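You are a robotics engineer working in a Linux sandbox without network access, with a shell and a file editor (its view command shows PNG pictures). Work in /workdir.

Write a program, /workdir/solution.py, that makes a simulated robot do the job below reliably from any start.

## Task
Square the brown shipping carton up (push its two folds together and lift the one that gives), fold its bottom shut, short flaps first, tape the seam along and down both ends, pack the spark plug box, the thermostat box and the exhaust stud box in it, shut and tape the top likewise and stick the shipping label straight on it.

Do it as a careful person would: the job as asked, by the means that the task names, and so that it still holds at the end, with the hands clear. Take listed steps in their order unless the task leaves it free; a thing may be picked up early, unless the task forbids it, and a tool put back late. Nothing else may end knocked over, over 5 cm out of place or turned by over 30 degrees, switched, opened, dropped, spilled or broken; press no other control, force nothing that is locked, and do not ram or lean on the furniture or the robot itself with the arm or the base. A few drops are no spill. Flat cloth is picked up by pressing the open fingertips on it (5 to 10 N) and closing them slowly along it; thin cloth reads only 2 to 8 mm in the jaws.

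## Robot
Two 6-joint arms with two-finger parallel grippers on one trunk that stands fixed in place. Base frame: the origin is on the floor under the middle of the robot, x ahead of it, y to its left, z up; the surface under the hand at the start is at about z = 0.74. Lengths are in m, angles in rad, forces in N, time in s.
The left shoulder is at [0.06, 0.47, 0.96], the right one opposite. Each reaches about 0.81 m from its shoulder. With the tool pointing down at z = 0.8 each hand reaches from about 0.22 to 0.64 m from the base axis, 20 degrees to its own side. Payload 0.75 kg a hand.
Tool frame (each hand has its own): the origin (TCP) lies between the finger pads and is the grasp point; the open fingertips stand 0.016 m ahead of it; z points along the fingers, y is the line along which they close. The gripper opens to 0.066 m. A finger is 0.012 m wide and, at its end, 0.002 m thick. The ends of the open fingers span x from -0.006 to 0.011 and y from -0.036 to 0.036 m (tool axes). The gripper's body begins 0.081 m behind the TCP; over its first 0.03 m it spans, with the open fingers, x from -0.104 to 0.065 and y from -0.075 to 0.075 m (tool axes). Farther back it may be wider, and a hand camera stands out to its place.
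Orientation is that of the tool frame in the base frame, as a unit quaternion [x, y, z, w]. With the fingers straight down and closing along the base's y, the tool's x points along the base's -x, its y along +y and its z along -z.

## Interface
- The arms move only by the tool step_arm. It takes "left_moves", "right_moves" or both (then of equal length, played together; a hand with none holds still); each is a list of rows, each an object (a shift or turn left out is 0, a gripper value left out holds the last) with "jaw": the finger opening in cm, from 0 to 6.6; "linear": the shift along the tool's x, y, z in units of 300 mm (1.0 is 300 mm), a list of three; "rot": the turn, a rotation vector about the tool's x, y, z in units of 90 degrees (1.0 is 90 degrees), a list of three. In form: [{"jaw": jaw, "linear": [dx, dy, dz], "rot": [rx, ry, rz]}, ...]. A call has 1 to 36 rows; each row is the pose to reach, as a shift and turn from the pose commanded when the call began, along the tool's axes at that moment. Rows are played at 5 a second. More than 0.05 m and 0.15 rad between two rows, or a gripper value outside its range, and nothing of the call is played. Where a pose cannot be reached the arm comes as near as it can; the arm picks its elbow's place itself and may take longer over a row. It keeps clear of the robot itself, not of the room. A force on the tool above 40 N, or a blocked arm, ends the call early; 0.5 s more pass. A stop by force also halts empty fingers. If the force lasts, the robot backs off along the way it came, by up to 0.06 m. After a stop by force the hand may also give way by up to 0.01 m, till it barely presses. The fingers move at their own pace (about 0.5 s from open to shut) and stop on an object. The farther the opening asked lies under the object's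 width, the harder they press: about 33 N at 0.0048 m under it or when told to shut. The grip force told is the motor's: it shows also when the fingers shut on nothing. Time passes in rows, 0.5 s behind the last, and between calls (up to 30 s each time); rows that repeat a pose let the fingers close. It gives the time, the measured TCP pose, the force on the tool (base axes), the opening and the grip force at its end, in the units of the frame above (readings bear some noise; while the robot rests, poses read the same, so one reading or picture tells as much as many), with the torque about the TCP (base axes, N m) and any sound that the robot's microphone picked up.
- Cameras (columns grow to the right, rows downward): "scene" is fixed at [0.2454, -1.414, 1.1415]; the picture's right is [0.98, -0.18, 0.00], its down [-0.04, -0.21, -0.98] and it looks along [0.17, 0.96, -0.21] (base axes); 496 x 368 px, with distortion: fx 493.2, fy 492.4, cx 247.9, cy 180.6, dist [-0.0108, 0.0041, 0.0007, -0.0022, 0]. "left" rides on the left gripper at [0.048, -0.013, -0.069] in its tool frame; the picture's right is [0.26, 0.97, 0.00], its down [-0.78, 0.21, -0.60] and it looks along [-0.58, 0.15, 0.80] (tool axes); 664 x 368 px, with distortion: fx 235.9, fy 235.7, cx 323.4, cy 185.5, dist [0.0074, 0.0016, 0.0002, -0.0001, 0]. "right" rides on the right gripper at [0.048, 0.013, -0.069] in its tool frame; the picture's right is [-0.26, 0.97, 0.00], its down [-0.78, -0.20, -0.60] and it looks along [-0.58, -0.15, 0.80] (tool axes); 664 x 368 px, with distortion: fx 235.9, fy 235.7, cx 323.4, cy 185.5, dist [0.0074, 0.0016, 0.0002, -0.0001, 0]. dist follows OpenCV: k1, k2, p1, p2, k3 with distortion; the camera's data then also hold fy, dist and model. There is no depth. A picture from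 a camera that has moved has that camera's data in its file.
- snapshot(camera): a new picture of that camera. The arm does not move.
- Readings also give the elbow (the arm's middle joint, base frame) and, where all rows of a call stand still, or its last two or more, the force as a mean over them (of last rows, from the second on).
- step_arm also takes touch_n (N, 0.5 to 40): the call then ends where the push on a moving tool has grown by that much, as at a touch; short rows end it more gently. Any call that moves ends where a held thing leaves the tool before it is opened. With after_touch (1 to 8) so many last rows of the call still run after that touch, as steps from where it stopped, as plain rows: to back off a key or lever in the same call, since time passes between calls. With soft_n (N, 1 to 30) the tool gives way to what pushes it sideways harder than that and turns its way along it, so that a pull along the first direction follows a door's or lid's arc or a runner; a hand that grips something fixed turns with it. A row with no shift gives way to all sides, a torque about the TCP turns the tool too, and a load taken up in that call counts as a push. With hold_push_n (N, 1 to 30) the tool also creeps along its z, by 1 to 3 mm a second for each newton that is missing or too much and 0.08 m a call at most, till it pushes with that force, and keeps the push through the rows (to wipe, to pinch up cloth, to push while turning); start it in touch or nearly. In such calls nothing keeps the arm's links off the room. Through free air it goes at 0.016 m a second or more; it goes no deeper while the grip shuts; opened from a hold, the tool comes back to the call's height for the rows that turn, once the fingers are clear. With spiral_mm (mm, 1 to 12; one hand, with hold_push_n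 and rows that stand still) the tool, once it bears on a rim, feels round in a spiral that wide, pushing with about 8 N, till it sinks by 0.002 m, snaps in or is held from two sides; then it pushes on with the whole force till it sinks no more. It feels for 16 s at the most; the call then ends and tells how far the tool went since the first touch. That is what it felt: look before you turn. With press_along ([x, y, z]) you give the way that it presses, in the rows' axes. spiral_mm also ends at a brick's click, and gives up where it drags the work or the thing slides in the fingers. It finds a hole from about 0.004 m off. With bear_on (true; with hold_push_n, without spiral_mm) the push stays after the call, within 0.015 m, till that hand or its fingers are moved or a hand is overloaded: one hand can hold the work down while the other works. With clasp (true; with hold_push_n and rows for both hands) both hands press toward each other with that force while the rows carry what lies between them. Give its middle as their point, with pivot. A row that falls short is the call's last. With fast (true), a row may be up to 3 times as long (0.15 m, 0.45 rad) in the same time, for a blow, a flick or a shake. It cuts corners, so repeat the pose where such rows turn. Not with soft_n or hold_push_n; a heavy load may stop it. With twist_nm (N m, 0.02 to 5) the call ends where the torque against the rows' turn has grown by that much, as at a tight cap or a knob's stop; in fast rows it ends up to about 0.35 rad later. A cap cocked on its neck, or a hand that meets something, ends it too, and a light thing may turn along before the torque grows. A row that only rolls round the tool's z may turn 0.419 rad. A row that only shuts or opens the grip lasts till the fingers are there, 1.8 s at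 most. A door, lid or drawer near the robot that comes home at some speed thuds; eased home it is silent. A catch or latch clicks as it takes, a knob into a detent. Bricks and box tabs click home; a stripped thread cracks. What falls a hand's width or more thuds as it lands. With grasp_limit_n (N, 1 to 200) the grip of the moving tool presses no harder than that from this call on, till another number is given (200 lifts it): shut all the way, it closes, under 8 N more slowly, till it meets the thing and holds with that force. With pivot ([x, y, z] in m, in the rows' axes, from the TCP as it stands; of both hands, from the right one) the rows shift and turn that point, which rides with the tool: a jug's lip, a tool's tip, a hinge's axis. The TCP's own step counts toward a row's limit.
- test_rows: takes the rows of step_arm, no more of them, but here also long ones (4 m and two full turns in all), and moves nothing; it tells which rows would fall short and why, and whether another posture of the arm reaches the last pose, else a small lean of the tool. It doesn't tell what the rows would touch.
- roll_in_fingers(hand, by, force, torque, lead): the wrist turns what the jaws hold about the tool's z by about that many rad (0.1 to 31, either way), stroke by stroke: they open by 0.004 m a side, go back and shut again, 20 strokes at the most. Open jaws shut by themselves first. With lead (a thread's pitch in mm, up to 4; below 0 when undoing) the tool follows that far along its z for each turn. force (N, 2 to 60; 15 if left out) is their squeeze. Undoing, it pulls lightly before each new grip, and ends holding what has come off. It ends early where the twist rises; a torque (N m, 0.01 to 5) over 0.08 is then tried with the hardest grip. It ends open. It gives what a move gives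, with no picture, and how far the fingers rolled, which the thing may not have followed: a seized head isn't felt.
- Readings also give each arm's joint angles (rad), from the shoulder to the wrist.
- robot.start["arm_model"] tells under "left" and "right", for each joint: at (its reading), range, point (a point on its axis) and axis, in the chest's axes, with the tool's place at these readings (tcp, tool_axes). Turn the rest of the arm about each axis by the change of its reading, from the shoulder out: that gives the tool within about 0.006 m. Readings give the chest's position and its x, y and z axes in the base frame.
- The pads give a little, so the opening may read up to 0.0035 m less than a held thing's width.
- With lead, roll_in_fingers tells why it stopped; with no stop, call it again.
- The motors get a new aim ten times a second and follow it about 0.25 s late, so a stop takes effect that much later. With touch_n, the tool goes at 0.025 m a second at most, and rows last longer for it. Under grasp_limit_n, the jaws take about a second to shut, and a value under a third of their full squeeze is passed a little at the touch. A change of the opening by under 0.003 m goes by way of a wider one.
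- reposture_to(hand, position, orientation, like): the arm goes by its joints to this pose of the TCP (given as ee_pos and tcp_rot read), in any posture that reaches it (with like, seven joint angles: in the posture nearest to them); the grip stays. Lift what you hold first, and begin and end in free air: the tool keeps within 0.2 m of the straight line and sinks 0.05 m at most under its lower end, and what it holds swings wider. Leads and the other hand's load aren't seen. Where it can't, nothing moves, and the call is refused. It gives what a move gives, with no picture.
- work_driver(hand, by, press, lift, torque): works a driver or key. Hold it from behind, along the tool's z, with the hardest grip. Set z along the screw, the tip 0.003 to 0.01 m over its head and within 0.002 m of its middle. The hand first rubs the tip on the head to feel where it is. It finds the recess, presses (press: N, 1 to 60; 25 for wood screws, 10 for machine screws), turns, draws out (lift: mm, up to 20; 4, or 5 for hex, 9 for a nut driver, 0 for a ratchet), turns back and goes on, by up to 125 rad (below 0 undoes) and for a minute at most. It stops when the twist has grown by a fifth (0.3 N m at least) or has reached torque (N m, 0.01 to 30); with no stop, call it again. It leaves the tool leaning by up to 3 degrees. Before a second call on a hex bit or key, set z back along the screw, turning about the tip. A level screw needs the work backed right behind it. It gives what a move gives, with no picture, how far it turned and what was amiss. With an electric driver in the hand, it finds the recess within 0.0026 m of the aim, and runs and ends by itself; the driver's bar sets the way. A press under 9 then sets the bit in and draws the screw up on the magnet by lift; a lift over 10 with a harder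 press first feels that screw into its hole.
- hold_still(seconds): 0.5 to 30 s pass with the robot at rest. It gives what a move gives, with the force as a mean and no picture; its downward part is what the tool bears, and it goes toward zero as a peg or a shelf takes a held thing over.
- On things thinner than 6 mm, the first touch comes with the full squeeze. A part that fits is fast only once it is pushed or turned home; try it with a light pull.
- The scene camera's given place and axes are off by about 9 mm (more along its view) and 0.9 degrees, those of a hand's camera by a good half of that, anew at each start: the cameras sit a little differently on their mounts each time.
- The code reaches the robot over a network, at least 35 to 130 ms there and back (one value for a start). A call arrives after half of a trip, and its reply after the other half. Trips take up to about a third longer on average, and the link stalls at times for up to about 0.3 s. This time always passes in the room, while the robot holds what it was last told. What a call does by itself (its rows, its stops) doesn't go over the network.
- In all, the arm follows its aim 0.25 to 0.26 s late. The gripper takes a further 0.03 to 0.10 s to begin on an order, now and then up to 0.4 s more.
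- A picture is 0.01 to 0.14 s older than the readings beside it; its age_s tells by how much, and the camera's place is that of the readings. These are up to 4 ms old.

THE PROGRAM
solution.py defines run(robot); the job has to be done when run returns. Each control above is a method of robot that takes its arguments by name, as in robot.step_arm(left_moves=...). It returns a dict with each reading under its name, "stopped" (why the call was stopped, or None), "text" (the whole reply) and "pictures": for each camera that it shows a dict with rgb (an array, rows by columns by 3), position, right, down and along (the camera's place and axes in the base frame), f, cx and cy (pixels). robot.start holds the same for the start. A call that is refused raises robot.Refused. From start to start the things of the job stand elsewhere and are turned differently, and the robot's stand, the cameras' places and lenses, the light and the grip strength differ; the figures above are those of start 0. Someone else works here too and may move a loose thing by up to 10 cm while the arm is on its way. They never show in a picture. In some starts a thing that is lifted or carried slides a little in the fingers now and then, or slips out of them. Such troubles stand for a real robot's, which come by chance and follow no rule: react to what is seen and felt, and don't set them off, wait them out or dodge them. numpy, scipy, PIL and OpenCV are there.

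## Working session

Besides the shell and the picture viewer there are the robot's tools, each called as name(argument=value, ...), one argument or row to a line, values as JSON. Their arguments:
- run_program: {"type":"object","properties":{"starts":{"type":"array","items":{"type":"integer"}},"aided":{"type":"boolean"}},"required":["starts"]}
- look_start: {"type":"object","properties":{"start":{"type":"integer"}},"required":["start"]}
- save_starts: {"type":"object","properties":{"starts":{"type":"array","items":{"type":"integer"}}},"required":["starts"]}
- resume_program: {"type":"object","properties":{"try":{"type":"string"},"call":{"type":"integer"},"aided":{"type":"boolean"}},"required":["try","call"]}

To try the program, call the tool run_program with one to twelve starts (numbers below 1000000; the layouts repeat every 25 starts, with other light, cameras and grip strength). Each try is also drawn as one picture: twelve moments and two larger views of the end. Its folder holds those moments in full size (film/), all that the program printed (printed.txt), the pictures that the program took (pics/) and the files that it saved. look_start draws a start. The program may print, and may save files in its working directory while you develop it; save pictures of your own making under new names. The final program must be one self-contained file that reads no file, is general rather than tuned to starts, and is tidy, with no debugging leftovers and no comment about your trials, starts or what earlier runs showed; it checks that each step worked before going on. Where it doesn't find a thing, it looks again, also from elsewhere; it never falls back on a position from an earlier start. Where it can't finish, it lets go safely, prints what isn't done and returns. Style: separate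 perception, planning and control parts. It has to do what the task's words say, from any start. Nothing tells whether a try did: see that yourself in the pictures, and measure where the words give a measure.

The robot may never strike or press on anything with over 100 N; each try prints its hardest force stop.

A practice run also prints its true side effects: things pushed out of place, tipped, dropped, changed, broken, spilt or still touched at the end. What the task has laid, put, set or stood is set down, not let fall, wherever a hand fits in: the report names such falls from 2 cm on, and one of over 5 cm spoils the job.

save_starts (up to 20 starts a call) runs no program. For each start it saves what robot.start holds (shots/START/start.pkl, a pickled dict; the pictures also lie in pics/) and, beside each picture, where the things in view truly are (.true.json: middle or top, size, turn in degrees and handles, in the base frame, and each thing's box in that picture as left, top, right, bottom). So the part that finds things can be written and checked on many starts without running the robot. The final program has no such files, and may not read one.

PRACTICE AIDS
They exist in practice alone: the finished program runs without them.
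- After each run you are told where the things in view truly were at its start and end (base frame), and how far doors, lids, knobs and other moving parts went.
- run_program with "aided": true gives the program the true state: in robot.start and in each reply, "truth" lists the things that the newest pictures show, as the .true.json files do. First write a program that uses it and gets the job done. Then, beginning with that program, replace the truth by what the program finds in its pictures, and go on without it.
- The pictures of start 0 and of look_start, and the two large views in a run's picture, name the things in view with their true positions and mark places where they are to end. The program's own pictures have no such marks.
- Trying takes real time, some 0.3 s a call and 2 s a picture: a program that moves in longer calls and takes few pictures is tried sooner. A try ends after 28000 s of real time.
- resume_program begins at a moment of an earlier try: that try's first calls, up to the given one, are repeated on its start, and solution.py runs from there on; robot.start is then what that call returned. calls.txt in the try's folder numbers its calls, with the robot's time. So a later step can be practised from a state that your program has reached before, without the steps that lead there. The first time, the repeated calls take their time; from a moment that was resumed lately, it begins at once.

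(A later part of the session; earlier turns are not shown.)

```bash
cd /workdir; cat src/c_view.py; cat dev/lib.py; cat dev/gy.py dev/gy2.py dev/tp.py dev/s.sh
```

```text
# =============================================================================
# Perception: pictures, colours and edges
# =============================================================================

# Log colour ratios (red/green, blue/green) beside the table's: hue, its tolerance, least and most strength.
COLOURS = {"card": (-52, 17, 0.17, 0.43), "tape": (-55, 16, 0.47, 1.6), "red": (-2, 16, 0.45, 2.0),
           "yellow": (-90, 16, 0.45, 2.5), "green": (-158, 22, 0.26, 2.0), "blue": (131, 11, 0.27, 2.0)}
NEUTRAL = vec(-0.04, 0.12)


def square(size):
    return np.ones((size, size), np.uint8)


def opened(mask, size):
    return cv2.morphologyEx(mask.astype(np.uint8), cv2.MORPH_OPEN, square(size)) > 0


def closed(mask, size):
    return cv2.morphologyEx(mask.astype(np.uint8), cv2.MORPH_CLOSE, square(size)) > 0


def grown(mask, size):
    return cv2.dilate(mask.astype(np.uint8), square(size)) > 0


def sample(image, pixels):
    """Interpolated values at pixels (..., 2); 0 outside the picture."""
    grid = np.clip(pixels, -9, 9999).astype(np.float32).reshape(len(pixels), -1, 2)
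    values = cv2.remap(np.asarray(image, np.float32), grid, None, cv2.INTER_LINEAR)
    return values.reshape(pixels.shape[:-1] + image.shape[2:])


class Camera:
    """A hand's camera as it took a picture: its lens, and the joint readings that place it."""

    def __init__(self, picture, chain, reading):
        self.chain, self.reading = chain, reading
        self.focal = vec(picture["f"], picture.get("fy", picture["f"]))
        self.centre = vec(picture["cx"], picture["cy"])
        self.dist = np.array(picture.get("dist", np.zeros(5)), float)
        self.size = vec(*picture["rgb"].shape[1::-1])

    @property
    def pose(self):
        return self.chain.camera(self.reading)

    def project(self, points, pose=None):
        X = (pose or self.pose).local(points)
        depth = np.maximum(X[..., 2], 1e-3)
        x, y = np.clip(X[..., 0] / depth, -30, 30), np.clip(X[..., 1] / depth, -30, 30)
        k1, k2, p1, p2, _ = self.dist
        r = np.minimum(x * x + y * y, 4.0)
        gain = 1 + k1 * r + k2 * r * r + 2 * p1 * y + 2 * p2 * x
        return np.stack([x * gain + p2 * r, y * gain + p1 * r], -1) * self.focal + self.centre

    def rays(self, pixels):
        K = np.array([[self.focal[0], 0, self.centre[0]], [0, self.focal[1], self.centre[1]], [0, 0, 1]])
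        flat = cv2.undistortPoints(np.array(pixels, float).reshape(-1, 1, 2), K, self.dist)[:, 0]
        return np.column_stack([flat, np.ones(len(flat))]) @ self.pose.R.T

    def on_plane(self, pixels, point, normal=EZ):
        rays, eye = self.rays(pixels), self.pose.p
        return eye + rays * ((point - eye) @ normal / (rays @ normal))[:, None]

    def shows(self, pixels, border=3):
        return ((pixels > border) & (pixels < self.size - 1 - border)).all(-1)

    def normals(self, points, tangents, pose=None):
        """Pixels of edge points and the unit normals to the right of the edges' run."""
        pixels = self.project(points, pose)
        run = self.project(points + 1e-3 * tangents, pose) - pixels
        run /= np.linalg.norm(run, axis=1, keepdims=True) + 1e-9
        return pixels, np.column_stack([run[:, 1], -run[:, 0]])


class View(Camera):
    """A picture, with masks of what its colours show."""

    def __init__(self, picture, chain, reading):
        super().__init__(picture, chain, reading)
        self.camera = Camera(picture, chain, reading)
        self.rgb = cv2.GaussianBlur(picture["rgb"].astype(np.float32), (0, 0), 0.7)
        if chain.white is None:
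            chain.white = self._table_colour()

    @property
    def log(self):
        return np.log(self.rgb + 6)

    def covered(self, points):
        """The mask of what a convex set of points covers."""
        mask, points = np.zeros(self.rgb.shape[:2], np.uint8), points[self.pose.local(points)[:, 2] > 0.01]
        if len(points):
            cv2.fillConvexPoly(mask, cv2.convexHull(np.round(self.project(points)).astype(np.int32)), 1)
        return mask > 0

    def _table_colour(self):
        """The colour ratios of the bright surface straight below the camera."""
        x, y = np.meshgrid(np.arange(0.3, 0.62, 0.005), self.pose.p[1] + np.arange(-0.35, 0.35, 0.005))
        pixels = self.project(np.stack([x, y, 0 * x + TABLE], -1))
        values = sample(self.log, pixels)[self.shows(pixels)]
        low, high = np.percentile(values[:, 1], [75, 95])
        red, green, blue = values[(values[:, 1] >= low) & (values[:, 1] <= high)].T
        return vec(np.median(red - green), np.median(blue - green))

    @cached_property
    def chroma(self):
        log = self.log
        return cv2.GaussianBlur(log[..., ::2] - log[..., 1:2] - self.chain.white.astype(np.float32), (0, 0), 0.8)

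    def mask(self, colour):
        hue, tolerance, least, most = COLOURS[colour]
        a, b = np.moveaxis(self.chroma, -1, 0)
        strength = np.hypot(a, b)
        return ((np.abs(wrap(np.arctan2(b, a) - hue * DEG)) < tolerance * DEG) & (strength > least)
                & (strength < most) & (self.rgb.max(2) > 45))

    @cached_property
    def light(self):
        return self.rgb.max(2) / np.percentile(self.rgb[..., 1], 90)

    def tinted(self, tint, within):
        return np.linalg.norm(cv2.GaussianBlur(self.chroma, (0, 0), 1.2) - tint, axis=2) < within

    @cached_property
    def table_mask(self):
        return self.tinted((0, 0), 0.06) & (self.light > 0.55)

    @cached_property
    def white_mask(self):
        return self.tinted(NEUTRAL, 0.065) & (self.light > 0.6)

    @cached_property
    def pale_mask(self):
        """Table, walls and paper: the ground against which things show."""
        return self.tinted(NEUTRAL / 2, 0.15) & (self.light > 0.6)

    @cached_property
    def dark_patches(self):
        """Labels of the wide, dark and colourless patches, and those of them that reach the picture's border."""
        dark = self.tinted(1.3 * NEUTRAL, 0.21) & (self.light < 0.46) | (self.light < 0.15)
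        labels = cv2.connectedComponents(opened(dark, 5).astype(np.uint8))[1]
        return labels, np.setdiff1d(np.concatenate([labels[0], labels[-1], labels[:, 0], labels[:, -1]]), 0)

    @cached_property
    def robot_mask(self):
        return grown(np.isin(*self.dark_patches), 7)


def edge_points(segments, spacing):
    """Points along segments, with the segments' directions."""
    points, tangents = [], []
    for a, b in np.array(segments, float):
        count = max(2, int(np.linalg.norm(b - a) / spacing))
        points.append(a + np.outer((np.arange(count) + 0.5) / count, b - a))
        tangents.append(np.tile(unit(b - a), (count, 1)))
    return np.vstack(points), np.vstack(tangents)


def find_steps(image, pixels, normals, reach):
    """Along each normal, the place within reach where the image rises most, and that rise."""
    spans = (2, 4) if reach < 8 else (4, 8, 12)
    offsets = np.arange(-reach - 3, reach + 3.1, 0.25)
    profile = sample(image, pixels[:, None] + normals[:, None] * offsets[:, None])
    end = len(offsets) - 12
    rise = np.mean([profile[:, 12 + k:end + k] - profile[:, 12 - k:end - k] for k in spans], 0)
    best = (rise * (1 - 0.25 * np.abs(offsets[12:end]) / reach)).argmax(1)
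    return pixels + normals * offsets[12 + best][:, None], rise[np.arange(len(best)), best]


def robust_fit(misfit, start, expected, spread, scale):
    """Parameters that minimise a misfit with outliers, each held near its expected value."""
    def residuals(x):
        e = misfit(x) / scale
        return np.concatenate([np.sign(e) * np.sqrt(np.log1p(e * e)) * 0.5, (x - expected) / spread])
    return least_squares(residuals, start, x_scale=spread, max_nfev=12).x


class TopView:
    """Pictures laid onto a level plane, as a map whose rows run along x and columns along y."""

    def __init__(self, height, cell=0.004, x=(0.1, 0.9), y=(-0.9, 0.7)):
        self.cell = cell
        gx, gy = np.meshgrid(np.arange(*x, cell), np.arange(*y, cell), indexing="ij")
        self.points = np.stack([gx, gy, 0 * gx + TABLE + height], -1)

    def votes(self, views, mask_of):
        """+1 where the views that see a cell all show the mask there, -1 where none does, 0 unseen."""
        total, seen = 0.0, 0.0
        for view in views:
            pixels = view.project(self.points)
            clear = sample(~view.robot_mask, pixels)
            total = total + clear * (2 * sample(mask_of(view), pixels) - 1)
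            seen = seen + clear
        return (total / np.maximum(seen, 1)).astype(np.float32)

    def best(self, votes, weight_of, radius, yaws):
        """The place where a pattern, given as a weight of its own x and y, fits best, and the fit (to 1)."""
        cells = int(radius / self.cell)
        dx, dy = np.mgrid[-cells:cells + 1, -cells:cells + 1] * self.cell
        found = []
        for yaw in yaws:
            c, s = np.cos(yaw), np.sin(yaw)
            pattern = weight_of(c * dx + s * dy, c * dy - s * dx).astype(np.float32)
            fit = cv2.filter2D(votes, -1, pattern / np.abs(pattern).sum(), borderType=cv2.BORDER_CONSTANT)
            at = np.unravel_index(fit.argmax(), fit.shape)
            found.append((float(fit[at]), *self.points[at][:2], yaw))
        fit, *place = max(found)
        return vec(*place), fit


def framed(x, y, half_x, half_y, rim):
    """Weight 1 in a rectangle and -1 in a rim round it."""
    inner = (np.abs(x) < half_x) & (np.abs(y) < half_y)
    return 2.0 * inner - ((np.abs(x) < half_x + rim) & (np.abs(y) < half_y + rim))

import pickle,glob,sys,os,time
sys.path.insert(0,'/workdir')
from mont import mont
exec(compile(''.join(open(f).read() for f in sorted(glob.glob('/workdir/src/*.py'))),'/workdir/solution.py','exec'))
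np.set_printoptions(precision=4,suppress=True,linewidth=220)
def note(*a):print(*a)
START=pickle.load(open('/workdir/shots/0/start.pkl','rb'))
CH={h:Chain(h,START) for h in('left','right')};LC,RC=CH['left'],CH['right']
def rundir(d):return sorted(glob.glob(f'/workdir/runs/{d}*'))[0] if not os.path.isdir(f'/workdir/runs/{d}') else f'/workdir/runs/{d}'
def load(d):return pickle.load(open(rundir(d)+'/log.pkl','rb'))
def truth(r):return {x['name'].replace('brown shipping ','').replace('carton ',''):x for x in r.get('truth',[])}
class Fixed:
    white=None;name='scene'
    def __init__(s,p):
        U,_,V=np.linalg.svd(np.c_[p['right'],p['down'],p['along']]);s.P=Pose(p['position'],U@V);s.white=vec(0.03,-.15)
    def camera(s,r,e=None):return s.P
def views(d,scene=False):
    L=load(d);ch={h:Chain(h,START) for h in CH};o=[];T={}
    for h in ch:ch[h].errors=np.r_[L[-1]['errors'][h],0,0,0][:15];ch[h].white=L[-1]['white'][h]
    for e in L:
        T={**T,**{k:dict(x,n=e['n']) for k,x in truth(e['r']).items()}}
        for h,p in e['r']['pictures'].items():
            if h=='scene' and not scene:continue
            v=View(p,Fixed(p),None) if h=='scene' else View(p,ch[h],six(e['state'][h+'_joint angles']))
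            v.n=e['n'];v.T=T;v.state=e['state'];v.raw=p['rgb'];v.chains=ch;o.append(v)
    return o
def img(v,s=1,g=.8):return cv2.resize((255*(v.raw[...,::-1]/255.)**g).astype(np.uint8),None,fx=s,fy=s,interpolation=cv2.INTER_CUBIC)
def draw(im,v,P,col=(0,0,255),closed=True,pose=None):
    s=im.shape[1]/v.size[0];cv2.polylines(im,[np.round(np.clip((v.project(P,pose)+.5)*s-.5,-1e4,1e4)*16).astype(np.int32)],closed,col,1,cv2.LINE_AA,4)
def drawblock(im,v,b,col=(0,0,255)):
    c=b.corners
    for f in([0,1,3,2],[4,5,7,6],[0,1,5,4],[2,3,7,6]):draw(im,v,c[f],col)
exec(open('/workdir/dev/truth.py').read())
def feas(ch,poses):
    o=[]
    for b in(1,-1):
        Q=[ch.solve(p,b) for p in poses]
        if any(q is None for q in Q):o.append('%d: fail %s'%(b,''.join('x' if q is None else '.' for q in Q)));continue
        Q=np.array(Q);sp=[np.linalg.norm(ch.links(q)[1]-ch.shoulder) for q in Q]
        o.append('%d: span %.2f-%.2f '%(b,min(sp),max(sp))+' '.join('%d..%d'%(a,c) for a,c in zip(Q.min(0)[3:]/DEG,Q.max(0)[3:]/DEG))+' jump %d'%(np.abs(np.diff(Q,axis=0)).max()/DEG if len(Q)>1 else 0))
    return ' | '.join(o)
def steps(d):
    T={}
    for e in load(d):
        T={**T,**{k:dict(x,n=e['n']) for k,x in truth(e['r']).items()}};e['T']=T
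        e['tool']={h:CH[h].tool(six(e['state'][h+'_joint angles'])+e['errors'][h][:6])+np.r_[e['errors'][h],0,0,0][12:15] for h in CH}
        yield e
def crop(v,P,half=.1,size=330,blocks=(),pts=()):
    c=v.project(P);z=v.pose.local(P)[2];s=size/2/(half*v.focal[0]/z);M=np.float32([[s,0,size/2-s*c[0]],[0,s,size/2-s*c[1]]])
    im=cv2.warpAffine(img(v,1,.7),M,(size,size),flags=cv2.INTER_CUBIC)
    f=lambda X:np.round(np.clip(v.project(X)*s+M[:,2],-3e3,3e3)*16).astype(np.int32)
    for b in blocks:
        for k in([0,1,3,2],[4,5,7,6],[0,1,5,4],[2,3,7,6]):cv2.polylines(im,[f(b.corners[k])],True,(0,255,0),1,cv2.LINE_AA,4)
    for p in pts:cv2.polylines(im,[cv2.convexHull(f(p))],True,(255,0,0),1,cv2.LINE_AA,4)
    return im
def views43(s,true=False):
    V=views('043_start%d'%s);TR={(s,h):x for s,h,x,q in pickle.load(open('/tmp/cal2.pkl','rb'))}
    for c,e in zip(V[0].chains.values(),pickle.load(open('/tmp/cal3.pkl','rb'))[s]):c.errors=TR[s,c.name] if true else e
    return V
def perr(P,Q,per=2*np.pi):return None if P is None else '%d,%d,%.1f'%(*((P.p-Q.p)[:2]*1e3).round(),wrap(P.yaw-Q.yaw,per)/DEG)
def pmap(f,it):
    from multiprocessing import Pool
    cv2.setNumThreads(0);return Pool(2).map(f,it,1)
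def true_feeder(T):t=T['label feeder'];return on_table(*t['centre'][:2],(t['yaw']+90)*DEG)
def table_gun(T):g=T['red tape gun'];return on_table(*g['centre'][:2],g['yaw']*DEG,.029)@Pose((.1425,-.053,0))
import json
def start_truth(s):
    T={}
    for f in glob.glob('/workdir/shots/%d/pics/*.true.json'%s):
        j=json.load(open(f));j=j if isinstance(j,list) else next(v for v in j.values() if isinstance(v,list))
        T.update(truth({'truth':j}))
    return T
class _U(pickle.Unpickler):
    def persistent_load(s,i):return None if i=='spy' else globals()[i[2:]]
def job_at(d,k):return _U(open(rundir(d)+'/ck_%d.pkl'%k,'rb')).load()[0]
exec(open('/workdir/dev/lib.py').read())
import re
from scipy.optimize import least_squares
def gun_true(g,P):
    c,h=np.array(g['centre']),np.array(g['handles'][0])
    def f(e):
        G=P@Pose(e[:3],rot(e[3:]))
        return np.r_[(G((-.1425,.053,0))-c)/.0004,(G((-.2359,.036,0))-h)/.0004,wrap(heading(G.R[:,0])-g['yaw']*DEG)/(.5*DEG),(np.arccos(G.R[2,2])-g['tilt']*DEG)/(.35*DEG),e[3:]/.06]
    r=least_squares(f,np.zeros(6),x_scale=[.01]*3+[.1]*3);return P@Pose(r.x[:3],rot(r.x[3:])),r.cost
def rows(d):
    L={e['n']:e for e in steps(d)};o=[]
    for l in open(rundir(d)+'/out.txt'):
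        m=re.match(r'\[(\d+) \d+s\] roll (\S+) .*K (\S+) .*true (\S+) read (\S+) lean (\S+)',l)
        if not m:continue
        e=L[int(m[1])];s=e['state'];g=e['T']['red tape gun'];P=e['tool']['right'];S=upright(true_carton(e['T'])).top
        G,c=gun_true(g,P@Taping.GRIP.inverse())
        o.append(dict(d=d,n=e['n'],st=eval(m[2]),K=eval(m[3]),old=eval(m[4]),read=eval(m[5]),G=(S.inverse()@G).__dict__ if hasattr(G,'__dict__') else dict(p=(S.inverse()@G).p,R=(S.inverse()@G).R),rel=rot_vector((P.inverse()@G@Taping.GRIP).R)/DEG,w=s['right_gripper_width']*1e3,g=s['right_grasp_force'],heard=e['r'].get('heard') or '',c=c,fresh=g['n']==e['n'],T=np.array(s['right_torque'])@P.R))
    return o
if __name__=='__main__':
    for d in sys.argv[1:]:pickle.dump(rows(d),open('/tmp/gy_%s.pkl'%d,'wb'))
import pickle,glob,numpy as np,sys
print('true y (minus read y) [pitch] at: start low, start up, top begin, x=10, x=-100, air, far touch, far last')
for f in sorted(sum([glob.glob('/tmp/gy_%s*'%a) for a in sys.argv[1:]],[])):
    R=pickle.load(open(f,'rb'));S=[];last=0
    for r in R:
        if r['n']>last+15:S.append([])
        S[-1].append(r);last=r['n']
    for s in S[:6]:
        pick=[[r for r in s if r['st'][0]>100 and r['st'][1]<-40][:1],[r for r in s if r['st'][0]>100 and r['st'][1]==-3][:1],[r for r in s if 80<r['st'][0]<90 and r['st'][1]<0][:1],[r for r in s if r['st'][0]==10],[r for r in s if r['st'][0]<-95 and r['st'][2]==13],[r for r in s if r['st'][0]<-132 and r['st'][2]>50][:1],[r for r in s if r['st'][2]>61][:1],[r for r in s if r['st'][2]>61 and r['G']['p'][2]<-.045][:1]]
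        print(f[8:11],f[-6:-4],round(R[0]['g']),'K%3d'%s[0]['K'][1],*['%3d(%3d)[%2d]'%(p[0]['G']['p'][1]*1e3,p[0]['G']['p'][1]*1e3-p[0]['read'][1],p[0]['rel'][1]) if p else ' '*12 for p in pick])
# unfolded views of the tape: tp.py run...
exec(open('/workdir/dev/lib.py').read())
import re
rows=[]
for d in sys.argv[1:]:
    V={v.n:v for v in views(d)};last=None
    for l in open(rundir(d)+'/out.txt'):
        m=re.match(r'\[(\d+) \d+s\] TAPE',l)
        if m:last=int(m[1])
        m=re.search(r'CHECKPOINT (5|13) ',l)
        if not m:continue
        K=job_at(d,int(m[1])).world.carton
        s,y=np.meshgrid(np.arange(-.215,.215,.0006),np.arange(.05,-.05,-.0006));h=.1135
        P=K.top(np.c_[np.clip(s,-h,h).ravel(),y.ravel(),np.minimum(0,h-abs(s)).ravel()])
        ims=[]
        for n in(last-1,last):
            uv=V[n].project(P).astype(np.float32);ims.append(cv2.remap(img(V[n],1,.65),uv[:,0].reshape(s.shape),uv[:,1].reshape(s.shape),cv2.INTER_CUBIC))
        im=np.where((s<0)[...,None],*ims).copy();cv2.putText(im,d+' '+m[1],(2,12),0,.45,(255,255,255));im[len(im)//2,::12]=(0,255,0);rows.append(im)
if len(rows)%2:rows.append(rows[0]*0)
cv2.imwrite('/workdir/v/a.png',np.vstack([np.hstack(rows[i:i+2]) for i in range(0,len(rows),2)]))
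#!/bin/bash
# brief of runs
for d in /workdir/runs/$1*; do echo "== $(basename $d)"; grep -E "TROUBLE|Traceback|TAPE|!!|on carton|survey| in -?[0-9]" $d/out.txt | grep -v "heard snap$" | cut -c1-${2:-190}; tail -1 $d/out.txt | cut -c1-60; done
```

```bash
cd /workdir; cat src/e_things.py
```

```text
# =============================================================================
# Perception: things by their silhouettes
# =============================================================================

GOODS = {"spark plug box": ("yellow", vec(0.048, 0.092, 0.04)), "thermostat box": ("green", vec(0.056, 0.07, 0.04)),
         "exhaust stud box": ("blue", vec(0.045, 0.075, 0.03))}
# The feeder's frame lies under its middle, with x pointing away from the label's free end.
FEEDER = Block(Pose((0.004, 0, 0.036)), (0.11, 0.12, 0.072))
LABEL = Block(Pose((-0.033, 0, 0.075)), (0.1, 0.064, 0.0002))
# The tape gun's frame lies in its roller, with x from the handle to the roller and z along the roll's axle.
GUN_HEIGHT = 0.029
GUN_RED = [Block(Pose((-0.2265, 0.0345, 0)), (0.133, 0.021, 0.032)).edges, cylinder(-0.1045, 0.0625, 0.038, 0.025),
           Block(Pose((-0.172, 0.0345, -0.02)), (0.024, 0.021, 0.014)).corners, cylinder(-0.1045, 0.0625, 0.016, 0.029)[::3]]
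GUN_TAPE = [cylinder(-0.1045, 0.0625, 0.0525, -0.024, 0.024),
            Block(Pose((-0.03, 0.026, 0), rot_z(-55 * DEG)), (0.075, 0.001, 0.048)).edges]
GUN = Spheres([(0, 0, z, 0.015) for z in (-0.015, 0.015)], [(-0.03, 0.012, z, 0.022) for z in (-0.01, 0.01)],
              np.insert(cylinder(-0.1045, 0.0625, 0.026, 0)[::4], 3, 0.034, axis=1),
              [(x, 0.035, 0, 0.021) for x in np.arange(-0.28, -0.15, 0.028)])
# The angles at which the carton's short and long flaps come to rest in the course of the job.
FLAP_RESTS = np.array([(0, 0), (0, -53), (90, -53), (90, 0), (90, 42), (90, 90)]) * DEG


class Silhouette:
    """A thing's patch in one picture. A model, a list of convex sets of points, fits where it covers the patch's
    rim and shows nowhere on bare ground."""

    def __init__(self, view, mask, ground):
        self.view, self.camera, self.mask = view, view.pose, mask
        ground = ground | grown(ground, 9) & grown(mask, 9)
        self.astray = cv2.distanceTransform((ground & ~mask).astype(np.uint8), cv2.DIST_L2, 5).astype(float)
        rim = np.vstack(cv2.findContours(mask.astype(np.uint8), cv2.RETR_EXTERNAL, cv2.CHAIN_APPROX_NONE)[0])[:, 0]
        self.rim = rim[::max(2, len(rim) // 250)].astype(float)
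        self.free = np.mean(view.shows(self.rim) & (sample(grown(view.robot_mask, 5), self.rim) == 0))

    def middle(self, height):
        return self.view.on_plane(self.rim, (TABLE + height) * EZ).mean(0)

    def misfit(self, parts):
        pixels = self.view.project(np.vstack(parts), self.camera)
        uncovered = np.inf
        for part in np.split(pixels, np.cumsum([len(part) for part in parts[:-1]], dtype=int)):
            hull = part[cv2.convexHull(part.astype(np.float32), returnPoints=False)[:, 0]]
            normals = np.diff(hull, axis=0, append=hull[:1]) @ [[0, -1], [1, 0]]
            normals /= np.hypot(*normals.T)[:, None] + 1e-9
            uncovered = np.minimum(uncovered, (self.rim @ normals.T - (hull * normals).sum(1)).max(1))
        inside = np.clip(pixels, 0, self.view.size - 1)
        astray = map_coordinates(self.astray, inside.T[::-1], order=1) - np.abs(pixels - inside).sum(1)
        return np.maximum(np.concatenate([uncovered + 0.5, astray]), 0)


def fit_model(misfit, starts, spread, scales=(12, 4, 1.5)):
    """The parameters that fit best from any of the starts, and the share of points that are left far off."""
    fits = [(robust_fit(misfit, start, start, spread, scales[0]), start) for start in np.array(starts, float)]
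    x, start = min(fits, key=lambda fit: np.log1p(misfit(fit[0]) ** 2 / 4).sum())
    for scale in scales[1:]:
        x = robust_fit(misfit, x, start, spread, scale)
    return x, np.mean(misfit(x) > 3.5)


def all_misfits(silhouettes, parts):
    return np.concatenate([silhouette.misfit(parts) for silhouette in silhouettes])


def convex(mask):
    hull = cv2.convexHull(cv2.findNonZero(mask.astype(np.uint8)))
    return cv2.fillConvexPoly(np.zeros(mask.shape, np.uint8), hull, 1) > 0


def patch(view, mask, table, height, span, least):
    """The largest piece of a mask over the table, with the pieces within span of it; None if that is small."""
    count, labels, stats, middles = cv2.connectedComponentsWithStats(mask.astype(np.uint8))
    if count < 2:
        return None
    places = view.on_plane(middles[1:], (TABLE + height) * EZ)
    depth = view.pose.local(places)[:, 2]
    area = stats[1:, cv2.CC_STAT_AREA] * (depth / view.focal[0]) ** 2
    area *= (depth > 0) & (depth < 0.7) & (table.distance(places - height * EZ) < 0.02)
    near = (np.linalg.norm(places - places[area.argmax()], axis=1) < span) & (area > 0.03 * area.max())
    return np.isin(labels, 1 + np.flatnonzero(near)) if area[near].sum() > least else None


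def pieces_at(mask, expected, least):
    """The pieces of a mask that overlap most with where a thing is expected; None if by fewer pixels than least."""
    labels = cv2.connectedComponents(mask.astype(np.uint8))[1]
    overlap = np.bincount(labels[expected], minlength=2)[1:]
    return np.isin(labels, 1 + np.flatnonzero(overlap > 0.15 * overlap.max())) if overlap.max() > least else None


def convex_silhouettes(views, mask_of, table, height, span, least):
    """The best few silhouettes of a convex thing that agree on where it is, and that place."""
    masks = [(view, patch(view, mask_of(view), table, height, span, least)) for view in views]
    found = [Silhouette(view, convex(mask), view.table_mask) for view, mask in masks if mask is not None]
    found = [silhouette for silhouette in found if silhouette.free > 0.45]
    if not found:
        return [], None
    places = np.array([silhouette.middle(height) for silhouette in found])
    worth = np.array([s.free ** 4 / np.linalg.norm(s.camera.p - place) for s, place in zip(found, places)])
    agree = np.linalg.norm(places[:, None] - places, axis=2) < 0.05
    anchor = (agree @ worth + worth).argmax()
    return [found[i] for i in np.argsort(-worth) if agree[anchor, i]][:4], places[anchor, :2]


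def find_table(views):
    """The table's top as a flat Block; its edges are where the brightness drops."""
    top = TopView(0, cell=0.005, y=(-1.05, 0.8))
    light = top.votes(views, lambda view: view.light)
    x, y = top.points[:, 0, 0], top.points[0, :, 1]

    def edge(places, profile, allowed):
        return places[allowed][np.convolve(profile, [1, 1, 1, 0, -1, -1, -1], "same")[allowed].argmax()]
    front = edge(x, np.median(light[:, np.abs(y + 0.2) < 0.5], 1), x < 0.4)
    along = np.median(light[(x > front) & (x < 0.75)], 0)
    right, left = edge(y, along, (y > -1) & (y < -0.6)), edge(y, -along, (y > 0.15) & (y < 0.75))
    return Block(on_table(front + 0.33, (left + right) / 2, 0), (0.66, left - right, 0))


def find_goods(name, views, table, floor=0.0):
    """One of the small boxes as a Block, on whichever face it lies, or None."""
    colour, size = GOODS[name]
    silhouettes, middle = convex_silhouettes(views, lambda view: view.mask(colour), table, floor + 0.025, size[1], 0.0006)
    if not silhouettes:
        return None
    for lying in (size, size[[2, 1, 0]], size[[2, 0, 1]]):
        def block(place):
            return Block(on_table(*place, floor + lying[2] / 2), lying)
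        place, off = fit_model(lambda place: all_misfits(silhouettes, [block(place).edges]),
                               [(*middle, yaw) for yaw in np.arange(4) * 45 * DEG], vec(0.03, 0.03, 1), (5, 1.5))
        if off < 0.08:
            return block(place)
    return None


def find_feeder(views, table):
    """The label feeder's pose, or None."""
    silhouettes, middle = convex_silhouettes(views, lambda view: (view.dark_patches[0] > 0) & ~view.robot_mask,
                                             table, 0.045, 0.12, 0.004)
    if not silhouettes:
        return None
    place, off = fit_model(lambda place: all_misfits(silhouettes, [on_table(*place)(FEEDER.edges)]),
                           [(*middle, yaw) for yaw in vec(-30, 0, 30) * DEG], vec(0.03, 0.03, 0.5), (5, 1.5))
    return on_table(*place) if off < 0.15 else None


def find_leaflet(views, table):
    """The sloping leaflet at the back of the table as a Block, found by its white lower margin; or None."""
    top = TopView(0.005, cell=0.006, x=(table.pose.p[0], table.pose.p[0] + 0.22), y=(-0.75, 0.1))
    place, fit = top.best(top.votes(views, lambda view: view.white_mask),
                          lambda x, y: framed(x - 0.015, y, 0.015, 0.21, 0.03) * (x < 0.03), 0.25, np.arange(-30, 31, 3) * DEG)
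    slope = Block(Pose(R=rot_y(30 * DEG)) @ Pose((0.03, 0, 0.15)), (0.07, 0.44, 0.32))
    return slope.at(on_table(*place)) if fit > 0.15 else None


def gun_silhouettes(view, red):
    """The Silhouettes of the tape gun's red parts, and of those together with its tape."""
    labels = cv2.connectedComponents(closed(red | view.mask("tape"), 7).astype(np.uint8))[1]
    return [Silhouette(view, mask, view.pale_mask) for mask in (red, np.isin(labels, labels[red]))]


def gun_misfit(pairs, pose):
    red, tape = [pose(part) for part in GUN_RED], [pose(part) for part in GUN_TAPE]
    return np.concatenate([np.append(reds.misfit(red), whole.misfit(red + tape)) for reds, whole in pairs])


def find_gun(views, table):
    """The pose of the tape gun where it lies on the table, or None."""
    reds = [(view, patch(view, opened(view.mask("red"), 3), table, 0.045, 0.3, 0.001)) for view in views]
    pairs = [gun_silhouettes(view, red) for view, red in reds if red is not None]
    if not pairs:
        return None

    def pose(place):
        return on_table(*place, GUN_HEIGHT) @ Pose((0.17, -0.045, 0))
    middle = pairs[0][0].middle(0.045)
    place, off = fit_model(lambda place: gun_misfit(pairs, pose(place)), [(*middle[:2], yaw) for yaw in np.arange(-2, 4)],
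                           vec(0.05, 0.05, 1))
    return pose(place) if off < 0.15 else None


def gun_lies_at(view, pose):
    """Whether the tape gun's red handle and roll show where this pose has them."""
    red = grown(view.mask("red"), 7)
    regions = [view.covered(pose(part)) & ~view.robot_mask for part in GUN_RED[:2]]
    return all((red & region).sum() >= 0.6 * region.sum() - 100 for region in regions)


def track_gun(view, expected):
    """The pose of the tape gun in the other hand, or None. It may have slid and turned between the pads."""
    silhouettes = []
    for colour, part in (("red", GUN_RED[0]), ("tape", GUN_TAPE[0])):
        mask = pieces_at(opened(closed(view.mask(colour), 3), 3), grown(view.covered(expected(part)), 15), 400)
        if mask is None:
            return None
        silhouettes.append(Silhouette(view, mask, view.pale_mask))
    pads = Pose((-0.18, 0.035, 0))

    def pose(e):
        return expected @ pads @ Pose(e[:3], rot(e[3:])) @ pads.inverse()
    e, off = fit_model(lambda e: gun_misfit([silhouettes], pose(e)), [np.zeros(6)], vec(0.01, 0.0005, 0.004, 0.002, 0.08, 0.002))
    return pose(e) if off < 0.3 else None


def carton_silhouettes(views, guess, gun):
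    silhouettes = []
    for view in views:
        mask = view.mask("card") | view.mask("tape")
        for part in GUN_TAPE if gun else ():
            mask &= ~grown(view.covered(gun(part)), 9)
        expected = view.covered(np.vstack([panel.edges for panel in guess.panels()]))
        mask = pieces_at(opened(closed(mask, 5), 5), expected, 1500)
        if mask is not None:
            silhouettes.append(Silhouette(view, binary_fill_holes(mask), view.pale_mask))
    return silhouettes


def carton_mismatch(silhouettes, carton):
    """How much of the silhouettes the carton leaves uncovered and how much ground it covers, as a share of their area.
    What is dark may be the carton's inside or may hide it, and counts little."""
    shares = []
    for silhouette in silhouettes:
        view, mask = silhouette.view, silhouette.mask
        differs = mask ^ np.any([view.covered(panel.corners) for panel in carton.panels()], 0)
        shares.append(np.where(mask | view.pale_mask, 1, 0.08)[differs].sum() / mask.sum())
    return np.mean(shares)


def fit_carton(silhouettes, guess, looseness):
    """The carton with its place, skew and free flaps fitted, and its mismatch."""
    free = (guess.flaps < SHUT_FLAP) & [[True], [not guess.upright]]

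    def carton(e):
        flaps = guess.flaps.copy()
        flaps[free] += e[4:]
        fitted = Carton(Pose(guess.pose.p + (*e[:2], 0), rot_z(e[2]) @ guess.pose.R), guess.skew + e[3], flaps)
        return fitted if guess.upright else fitted.resting()
    spread = vec(*vec(0.01, 0.01, 0.05) * looseness, 0.05 if (guess.flaps < SHUT_FLAP).all() else 0.01, *[0.05] * free.sum())
    e, _ = fit_model(lambda e: all_misfits(silhouettes, [panel.edges for panel in carton(e).panels()]),
                     [0 * spread], spread, (25 * looseness, 10, 4, 1.5))
    return carton(e), carton_mismatch(silhouettes, carton(e))


def likely_cartons(silhouettes, guesses):
    """The shapes and turns that the guessed cartons may have taken, laid over the silhouettes; the best come first."""
    def middle(silhouette, pixels, carton):
        hull = cv2.convexHull(np.clip(pixels, 0, silhouette.view.size).astype(np.float32))
        moments = cv2.moments(hull)
        return silhouette.view.on_plane([vec(moments["m10"], moments["m01"]) / (moments["m00"] + 1e-9)], carton.pose.p)[0]

    shapes, cartons = [], []
    for guess in {guess.upright: guess for guess in guesses[::-1]}.values():
        shapes += ([guess.folded(*angles) for angles in FLAP_RESTS] if guess.upright else
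                   [lying_carton(flat_under(guess), skew * DEG) for skew in (5, 35, 72)])
    for shape, turn in product(guesses + shapes, np.arange(-75, 76, 15) * DEG):
        carton = shape.moved(Pose(shape.pose.p, rot_z(turn) @ shape.pose.R))
        corners = np.vstack([panel.corners for panel in carton.panels()])
        shift = np.mean([middle(s, s.rim, carton) - middle(s, s.view.project(corners, s.camera), carton) for s in silhouettes], 0)
        cartons.append(carton.moved(carton.pose + shift))
    return sorted(cartons, key=partial(carton_mismatch, silhouettes))


def track_carton(views, guesses, gun, thorough):
    """The carton as fitted from the best of some guesses, of which the first is preferred, and its mismatch.
    If none of them fits well, or the search is to be thorough, other shapes and places are tried too."""
    silhouettes = carton_silhouettes(views, guesses[0], gun)
    if not silhouettes:
        return None, np.inf
    fits = [fit_carton(silhouettes, guess, 1) for guess in guesses]

    def best():
        return min(fits, key=lambda fit: fit[1] - 0.004 * (fit is fits[0]))
    for needed in (thorough, False):
        if needed or best()[1] > 0.05:
            fits += [fit_carton(silhouettes, guess, 3) for guess in likely_cartons(silhouettes, guesses)[:6]]
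            guesses = [best()[0]]
            fits.append(fit_carton(silhouettes, guesses[0], 1))
    return best()


def carton_has_moved(view, carton, gun):
    """Whether a good part of the carton's outline is far from where it should be."""
    parts = [panel.edges for panel in carton.panels()]
    return any(np.mean(silhouette.misfit(parts) > 20) > 0.17 for silhouette in carton_silhouettes([view], carton, gun))


def shows_in_carton(name, view, carton):
    """Whether one of the small boxes is seen through the carton's opening."""
    opening = view.covered(Block(carton.top, (LENGTH, WIDTH, 0)).edges)
    return (opened(view.mask(GOODS[name][0]), 3) & opening).sum() > 200


def tape_shows(views, carton, points):
    """For points on the shut carton: 1 where tape is seen, -1 where bare card is, 0 where neither."""
    body, votes = Block(carton.pose, (LENGTH, WIDTH, 2 * LONG_CREASE)), 0
    for view in views:
        shown = sample(1.0 * view.mask("tape") - view.mask("card"), view.project(points))
        votes = votes + shown * ~body.hides(view.pose.p, points)
    return np.sign(np.round(votes))


def measure_tape(views, carton):
    """How far down each end the tape runs unbroken from the seam's middle; below 0 if it stops short of the edge."""
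    half, tails = LENGTH / 2 + BOARD, []
    depths = np.arange(-half - 0.01, 0.073, 0.003)
    for side in (1, -1):
        lines = [[(side * (half + min(0, depth)), y, -max(0, depth)) for depth in depths] for y in (-0.008, 0.008)]
        shown = np.min([tape_shows(views, carton, carton.top(line)) for line in lines], 0)
        unbroken = np.cumsum(np.convolve(shown < 0, np.ones(4), "same") >= 3) == 0
        tails.append(depths[unbroken & (shown > 0)].max(initial=-half))
    return tails


def fit_label(views, expected, margin):
    """The pose of the label, in the plane of the expected pose and within a margin of it; or None."""
    silhouettes = []
    for view in views:
        ground = view.mask("card") | view.mask("tape") | (view.dark_patches[0] > 0) & ~view.robot_mask
        near = view.covered(Block(expected, LABEL.size + (2 * margin, 2 * margin, 0)).edges)
        place = view.covered(Block(expected, LABEL.size).edges)
        mask = pieces_at(opened(closed(view.white_mask & (view.light > 0.8), 5), 5) & near, place, 0.2 * place.sum() + 50)
        if mask is not None:
            silhouettes.append(Silhouette(view, convex(mask), ground))
    if not silhouettes:
        return None

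    def pose(e):
        return expected @ Pose((*e[:2], 0), rot_z(e[2]))
    e, off = fit_model(lambda e: all_misfits(silhouettes, [Block(pose(e), LABEL.size).edges]),
                       [(0, 0, turn) for turn in (0, -0.3, 0.3)], vec(0.02, 0.02, 0.3))
    return pose(e) if off < 0.35 else None


def find_label(views, expected, margin):
    """Like fit_label, with a second fit round the first."""
    rough = fit_label(views, expected, margin)
    return rough and fit_label(views, rough, 0.012)
```

```bash
cd /workdir; cat src/a_head.py src/a_shape.py; ls /tmp/gy_*; python3 dev/gy2.py 05 06
```

```text
"""Erect, tape, pack, close and label a shipping carton with two arms.

Parts: geometry and kinematics, perception, planning, control, and the job's steps.
Lengths are in metres and angles in radians, in the robot's base frame.
"""
import re
from contextlib import suppress
from functools import cached_property, lru_cache, partial
from itertools import islice, pairwise, product

import cv2
import numpy as np
from scipy.ndimage import binary_fill_holes, map_coordinates
from scipy.optimize import least_squares
from scipy.sparse.csgraph import dijkstra
from scipy.spatial.transform import Rotation

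# =============================================================================
# Geometry
# =============================================================================

DEG = np.pi / 180
EX, EY, EZ = np.eye(3)
TABLE = 0.74

# The carton: inside length and width, board, the creases' distance from its middle, flaps.
LENGTH, WIDTH, BOARD = 0.22, 0.15, 0.0035
LONG_CREASE, SHORT_CREASE, FLAP, SLOT = 0.0507, 0.0468, 0.0763, 0.003


def vec(*values):
    return np.array(values, float)


def unit(v):
    v = np.asarray(v, float)
    return v / np.linalg.norm(v)


def wrap(angle, period=2 * np.pi):
    return (angle + period / 2) % period - period / 2


def rot_x(a):
    c, s = np.cos(a), np.sin(a)
    return np.array([[1, 0, 0], [0, c, -s], [0, s, c]])


def rot_y(a):
    c, s = np.cos(a), np.sin(a)
    return np.array([[c, 0, s], [0, 1, 0], [-s, 0, c]])


def rot_z(a):
    c, s = np.cos(a), np.sin(a)
    return np.array([[c, -s, 0], [s, c, 0], [0, 0, 1]])


def rot(vector):
    return cv2.Rodrigues(np.array(vector, float))[0]


def rot_vector(matrix):
    return Rotation.from_matrix(matrix).as_rotvec()


def axes(z, x=None, y=None):
    """The frame with this z whose x (or y) is nearest to the one given."""
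    z = unit(z)
    y = unit(np.cross(z, np.cross(y, z) if x is None else x))
    return np.column_stack([np.cross(y, z), y, z])


def heading(v):
    return np.arctan2(v[1], v[0])


def direction(azimuth, dip=0.0):
    return vec(np.cos(azimuth) * np.cos(dip), np.sin(azimuth) * np.cos(dip), -np.sin(dip))


class Pose:
    """A rigid placement; calling it maps local points to the outer frame."""

    def __init__(self, p=(0, 0, 0), R=None):
        self.p = np.array(p, float)
        self.R = np.eye(3) if R is None else R

    def __call__(self, points):
        return np.asarray(points, float) @ self.R.T + self.p

    def __matmul__(self, other):
        return Pose(self(other.p), self.R @ other.R)

    def __add__(self, shift):
        return Pose(self.p + shift, self.R)

    def __sub__(self, shift):
        return Pose(self.p - shift, self.R)

    def inverse(self):
        return Pose(-self.p @ self.R, self.R.T)

    def local(self, points):
        return (np.asarray(points, float) - self.p) @ self.R

    def toward(self, other, share):
        turn = rot_vector(self.R.T @ other.R)
        return Pose(self.p + share * (other.p - self.p), self.R @ rot(share * turn))

    def gap(self, other):
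        cosine = (np.trace(self.R.T @ other.R) - 1) / 2
        return np.linalg.norm(other.p - self.p), np.arccos(np.clip(cosine, -1, 1))

    @property
    def yaw(self):
        return heading(self.R[:, 0])


def on_table(x, y, yaw, height=0.0):
    return Pose((x, y, TABLE + height), rot_z(yaw))


def stride(a, b):
    shift, turn = a.gap(b)
    return max(shift, turn * TURN_RADIUS)


def polyline(poses):
    marks = np.cumsum([0] + [stride(a, b) + 1e-9 for a, b in zip(poses, poses[1:])])

    def path(share):
        at = np.interp(share * marks[-1], marks, np.arange(len(poses)))
        k = min(int(at), len(poses) - 2)
        return poses[k].toward(poses[k + 1], at - k)
    return path


def span(function, start, end):
    """The path along which a function's argument goes from start to end."""
    return lambda share: function(start + share * (end - start))


class Failure(Exception):
    """A step of the job could not be done."""


CUBE = np.mgrid[0:2, 0:2, 0:2].reshape(3, -1).T - 0.5
CUBE_EDGES = np.array([p for p in product((-3, -1, 1, 3), repeat=3) if np.abs(p).sum() > 6]) / 6


class Block:
    """A cuboid: the pose of its middle and its size."""

    def __init__(self, pose, size):
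        self.pose, self.size = pose, np.array(size, float)

    @property
    def corners(self):
        return self.pose(CUBE * self.size)

    @property
    def edges(self):
        return self.pose(CUBE_EDGES * self.size)

    def at(self, pose):
        return Block(pose @ self.pose, self.size)

    @property
    def spheres(self):
        """Spheres that roughly fill it."""
        radius = np.clip(self.size.min() / 2, 0.002, 0.01)
        steps = [np.linspace(-1, 1, int(np.ceil(side / 0.035)) + (side > 0.01)) * max(0, side / 2 - radius) for side in self.size]
        return Spheres([(*point, radius) for point in product(*steps)]).at(self.pose)

    def hides(self, eye, points):
        """Whether it stands between the eye and each of the points."""
        start = self.pose.local(eye)
        run = self.pose.local(points) - start + 1e-12
        near, far = np.sort([(-self.size / 2 - start) / run, (self.size / 2 - start) / run], axis=0)
        return np.maximum(near.max(-1), 0) < np.minimum(far.min(-1), 0.97)

    def distance(self, points):
        out = np.abs(self.pose.local(points)) - self.size / 2
        return np.linalg.norm(np.maximum(out, 0), axis=-1) + np.minimum(out.max(-1), 0)


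class Spheres:
    """Spheres, as rows of x, y, z and radius, that together cover a thing."""

    def __init__(self, *rows):
        self.rows = np.vstack([np.zeros((0, 4)), *rows])
        self.centres, self.radii = self.rows[:, :3], self.rows[:, 3]

    def at(self, pose):
        return Spheres(np.column_stack([pose(self.centres), self.radii]))

    def distance(self, points):
        return (np.linalg.norm(points[..., None, :] - self.centres, axis=-1) - self.radii).min(-1)

    def gaps(self, obstacles):
        return np.array([(obstacle.distance(self.centres) - self.radii).min() for obstacle in obstacles])


def standing(place, size):
    return Block(on_table(*place, size[2] / 2), size)


def cylinder(x, y, radius, *heights):
    return np.array([vec(x, y, z) + radius * direction(a) for z in heights for a in np.arange(0, 360, 15) * DEG])


SHUT_FLAP = 75 * DEG


class Carton:
    """The carton about its middle: x along its length, z along the tube. Its walls 0 to 3 face -y, +x, +y and -x;
    skew is the angle between the first two, and flaps holds the folding angles at the +z end and at the -z end."""

    def __init__(self, pose, skew=np.pi / 2, flaps=np.zeros((2, 4))):
        self.pose, self.skew, self.flaps = pose, skew, np.array(flaps, float)

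    def wall(self, k):
        """The middle of a wall's inner face: x along it, y inward, z along the tube."""
        across = vec(np.cos(self.skew), np.sin(self.skew), 0)
        middle = (-across * WIDTH, EX * LENGTH, across * WIDTH, -EX * LENGTH)[k] / 2
        return self.pose @ Pose(middle, rot_z(k // 2 * np.pi + k % 2 * self.skew))

    def flap(self, k, end=0, angle=None):
        """The middle of a flap's crease: x along it, y out of the flap's inner face, z toward its edge."""
        angle = self.flaps[end, k] if angle is None else angle
        crease = Pose(EZ * (SHORT_CREASE if k % 2 else LONG_CREASE), rot_x(-angle))
        return self.wall(k) @ Pose(R=rot_y(np.pi * end)) @ crease

    def panels(self):
        """The four walls, then the flaps of both ends, as Blocks."""
        spans, heights = (LENGTH, WIDTH) * 2, (2 * LONG_CREASE, 2 * SHORT_CREASE) * 2
        walls = [Block(self.wall(k) @ Pose(-EY * BOARD / 2), (spans[k], BOARD, heights[k])) for k in range(4)]
        return walls + [Block(self.flap(k, end) @ Pose((0, -BOARD / 2, FLAP / 2)), (spans[k] - 2 * SLOT, BOARD, FLAP))
                        for end in (0, 1) for k in range(4)]

    def moved(self, pose):
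        return Carton(pose, self.skew, self.flaps)

    def folded(self, short, long):
        return Carton(self.pose, self.skew, [(long, short) * 2, self.flaps[1]])

    def resting(self, gap=0.0):
        """Lowered or raised until it rests on the table."""
        return self.moved(self.pose + (TABLE + gap - min(panel.corners[:, 2].min() for panel in self.panels())) * EZ)

    def turned_over(self):
        """The same carton, described with its ends swapped."""
        return Carton(self.pose @ Pose(R=rot_x(np.pi)), np.pi - self.skew, self.flaps[::-1, [2, 1, 0, 3]])

    @property
    def upright(self):
        return self.pose.R[2, 2] > 0.9

    @property
    def top(self):
        return self.pose @ Pose((LONG_CREASE + BOARD) * EZ)


def lying_carton(flat, skew):
    """The carton opened to this angle from where it lay flat."""
    return Carton(flat @ Pose((WIDTH / 2 * (np.cos(skew) - 1), 0, BOARD + WIDTH / 2 * np.sin(skew)), rot_x(np.pi / 2)), skew)


def flat_under(carton):
    """Where a carton that lies on its side would lie if it were flat."""
    return carton.pose @ lying_carton(Pose(), carton.skew).pose.inverse()
/tmp/gy_055_start26.pkl
/tmp/gy_055_start28.pkl
/tmp/gy_056_start25.pkl
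/tmp/gy_056_start27.pkl
/tmp/gy_059_start27.pkl
/tmp/gy_060_start29.pkl
/tmp/gy_060_start30.pkl
true y (minus read y) [pitch] at: start low, start up, top begin, x=10, x=-100, air, far touch, far last
055 26 33 K -3  -1(  2)[ 1]   1(  0)[ 1]   8( -6)[ 0]  -2( -8)[-1]              -29(-27)[-6] -26(-27)[-6] -23(-20)[-5]
055 26 33 K -1   4(  3)[ 0]   1( -3)[ 0]   7( -5)[ 0]   2( -7)[-1]              -10( -5)[-1]  -7( -6)[-2]  -7( -6)[-2]
055 26 33 K -1   0( -2)[ 0]   4( -1)[ 0]   3( -6)[ 0]   4( -7)[-1]              -10( -8)[-1] -13(-11)[-2] -12(-11)[-2]
055 28 30 K -3   2(  0)[ 0]   2( -2)[ 0]   8( -5)[-1]   3( -4)[-1]               -8( -9)[-1] -10(-13)[-3]  -8(-12)[-3]
055 28 30 K -2   5(  2)[ 0]   5(  2)[ 0]   9( -2)[ 0]   7( -4)[ 0]               -1( -1)[ 1]  -2( -8)[-1]  -3( -9)[-2]
056 25 28 K -1   0(  0)[ 0]   0( -4)[ 0]   5( -6)[-1]   2( -5)[-1]   2( -6)[-1]   1(  3)[ 1]   0(  0)[ 0]   0(  0)[ 0]
056 25 28 K -1   1( -2)[ 0]   3( -2)[ 0]   4( -5)[ 0]   9( -3)[ 0]   8( -5)[ 0]   0( -7)[ 0]  -2(-11)[-2]   0( -9)[-2]
056 27 21 K -4   2(  0)[ 2]   0( -3)[ 1]                                                                              
056 27 21 K -3   3(  2)[ 4]  10(  4)[ 4]  11( -4)[ 2]   2( -4)[ 2]   0( -8)[ 1]  -7( -5)[ 3]  -8( -6)[ 2]  -8( -6)[ 2]
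056 27 21 K -4   3(  0)[ 3]   7(  0)[ 3]   5( -9)[ 1]   0( -9)[ 1]   0(-12)[ 1]  -6(-12)[ 1]  -6(-11)[ 0]  -7(-11)[ 0]
056 27 21 K -3   4(  0)[ 3]   8(  1)[ 3]   4( -8)[ 1]   0( -8)[ 1]  -2(-12)[ 0] -11(-12)[ 1] -12(-12)[ 0] -13(-13)[ 0]
056 27 21 K -4   3(  0)[ 4]   9(  4)[ 5]   9( -5)[ 2]   1( -6)[ 2]   0( -9)[ 2]  -6( -5)[ 4]  -9( -8)[ 2]  -9( -8)[ 2]
059 27 22 K -4   3(  0)[ 3]   0( -7)[ 0]   4( -9)[ 0]  -6(-14)[ 0] -11(-20)[-1]  -6( -8)[ 2]  -8( -9)[ 1]  -8( -9)[ 1]
060 29 22 K -2   3(  0)[ 1]   4(  0)[ 1]   7( -4)[ 0]   2( -6)[ 0]   1( -6)[ 0]  -7( -7)[ 0] -13(-11)[-1] -15(-14)[-2]
060 29 22 K -2   3(  0)[ 3]   2(  0)[ 3]   4( -8)[ 1]   0( -8)[ 1]  -2(-11)[ 1] -13(-11)[ 2] -12(-12)[ 2]             
060 29 22 K -2   3(  0)[ 3]   4( -1)[ 3]   7( -5)[ 2]   2( -5)[ 2]  -2( -8)[ 2]  -8( -9)[ 2]  -8(-10)[ 1]             
060 29 22 K -2   4(  2)[ 4]   8(  2)[ 4]  13(  0)[ 3]   6( -3)[ 2]   3( -5)[ 2]  -1( -2)[ 3]  -2( -5)[ 2]             
060 29 22 K  0   1( -2)[ 2]  -2( -4)[ 1]   1(-12)[ 0]  -3(-12)[ 0]  -7(-15)[ 0] -14(-12)[ 1] -13(-11)[ 1] -19(-19)[ 0]
060 29 22 K -3   6(  2)[ 0]   7(  3)[ 0]  16(  3)[ 1]   9(  3)[ 0]   6(  0)[ 0]  -2( -2)[ 0]   0( -1)[ 0]             
060 30 24 K  1  10(  7)[ 5]  12(  5)[ 5]   9( -4)[ 2]   2( -7)[ 2]   3( -9)[ 2]  -3( -8)[ 2]  -3( -9)[ 1]             
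060 30 24 K  0  10(  4)[ 3]  12(  4)[ 3]  10( -4)[ 1]   4( -4)[ 1]   6( -6)[ 1]  -3( -5)[ 1]  -1( -6)[ 0]             
060 30 24 K  0   6(  0)[ 3]  10(  1)[ 3]  11( -2)[ 2]   4( -2)[ 2]   6( -4)[ 1]   1(  0)[ 3]   0( -3)[ 2]             
060 30 24 K -1  10(  6)[ 3]   9(  5)[ 3]   9( -4)[ 1]   5( -3)[ 1]   6( -6)[ 1]   0( -1)[ 2]  -3( -5)[ 0]  -6(-10)[ 0]
060 30 24 K -2  13(  3)[ 4]  20( 16)[ 8]  30( 17)[ 8]  16(  4)[ 5]   6( -5)[ 3]   5(  0)[ 5]   6( -2)[ 4]             
060 30 24 K  0   9(  3)[ 5]  15( 10)[ 7]  28( 15)[ 9]  16(  5)[ 7]   2( -7)[ 4]   3(  1)[ 6]   4(  0)[ 5]             
```

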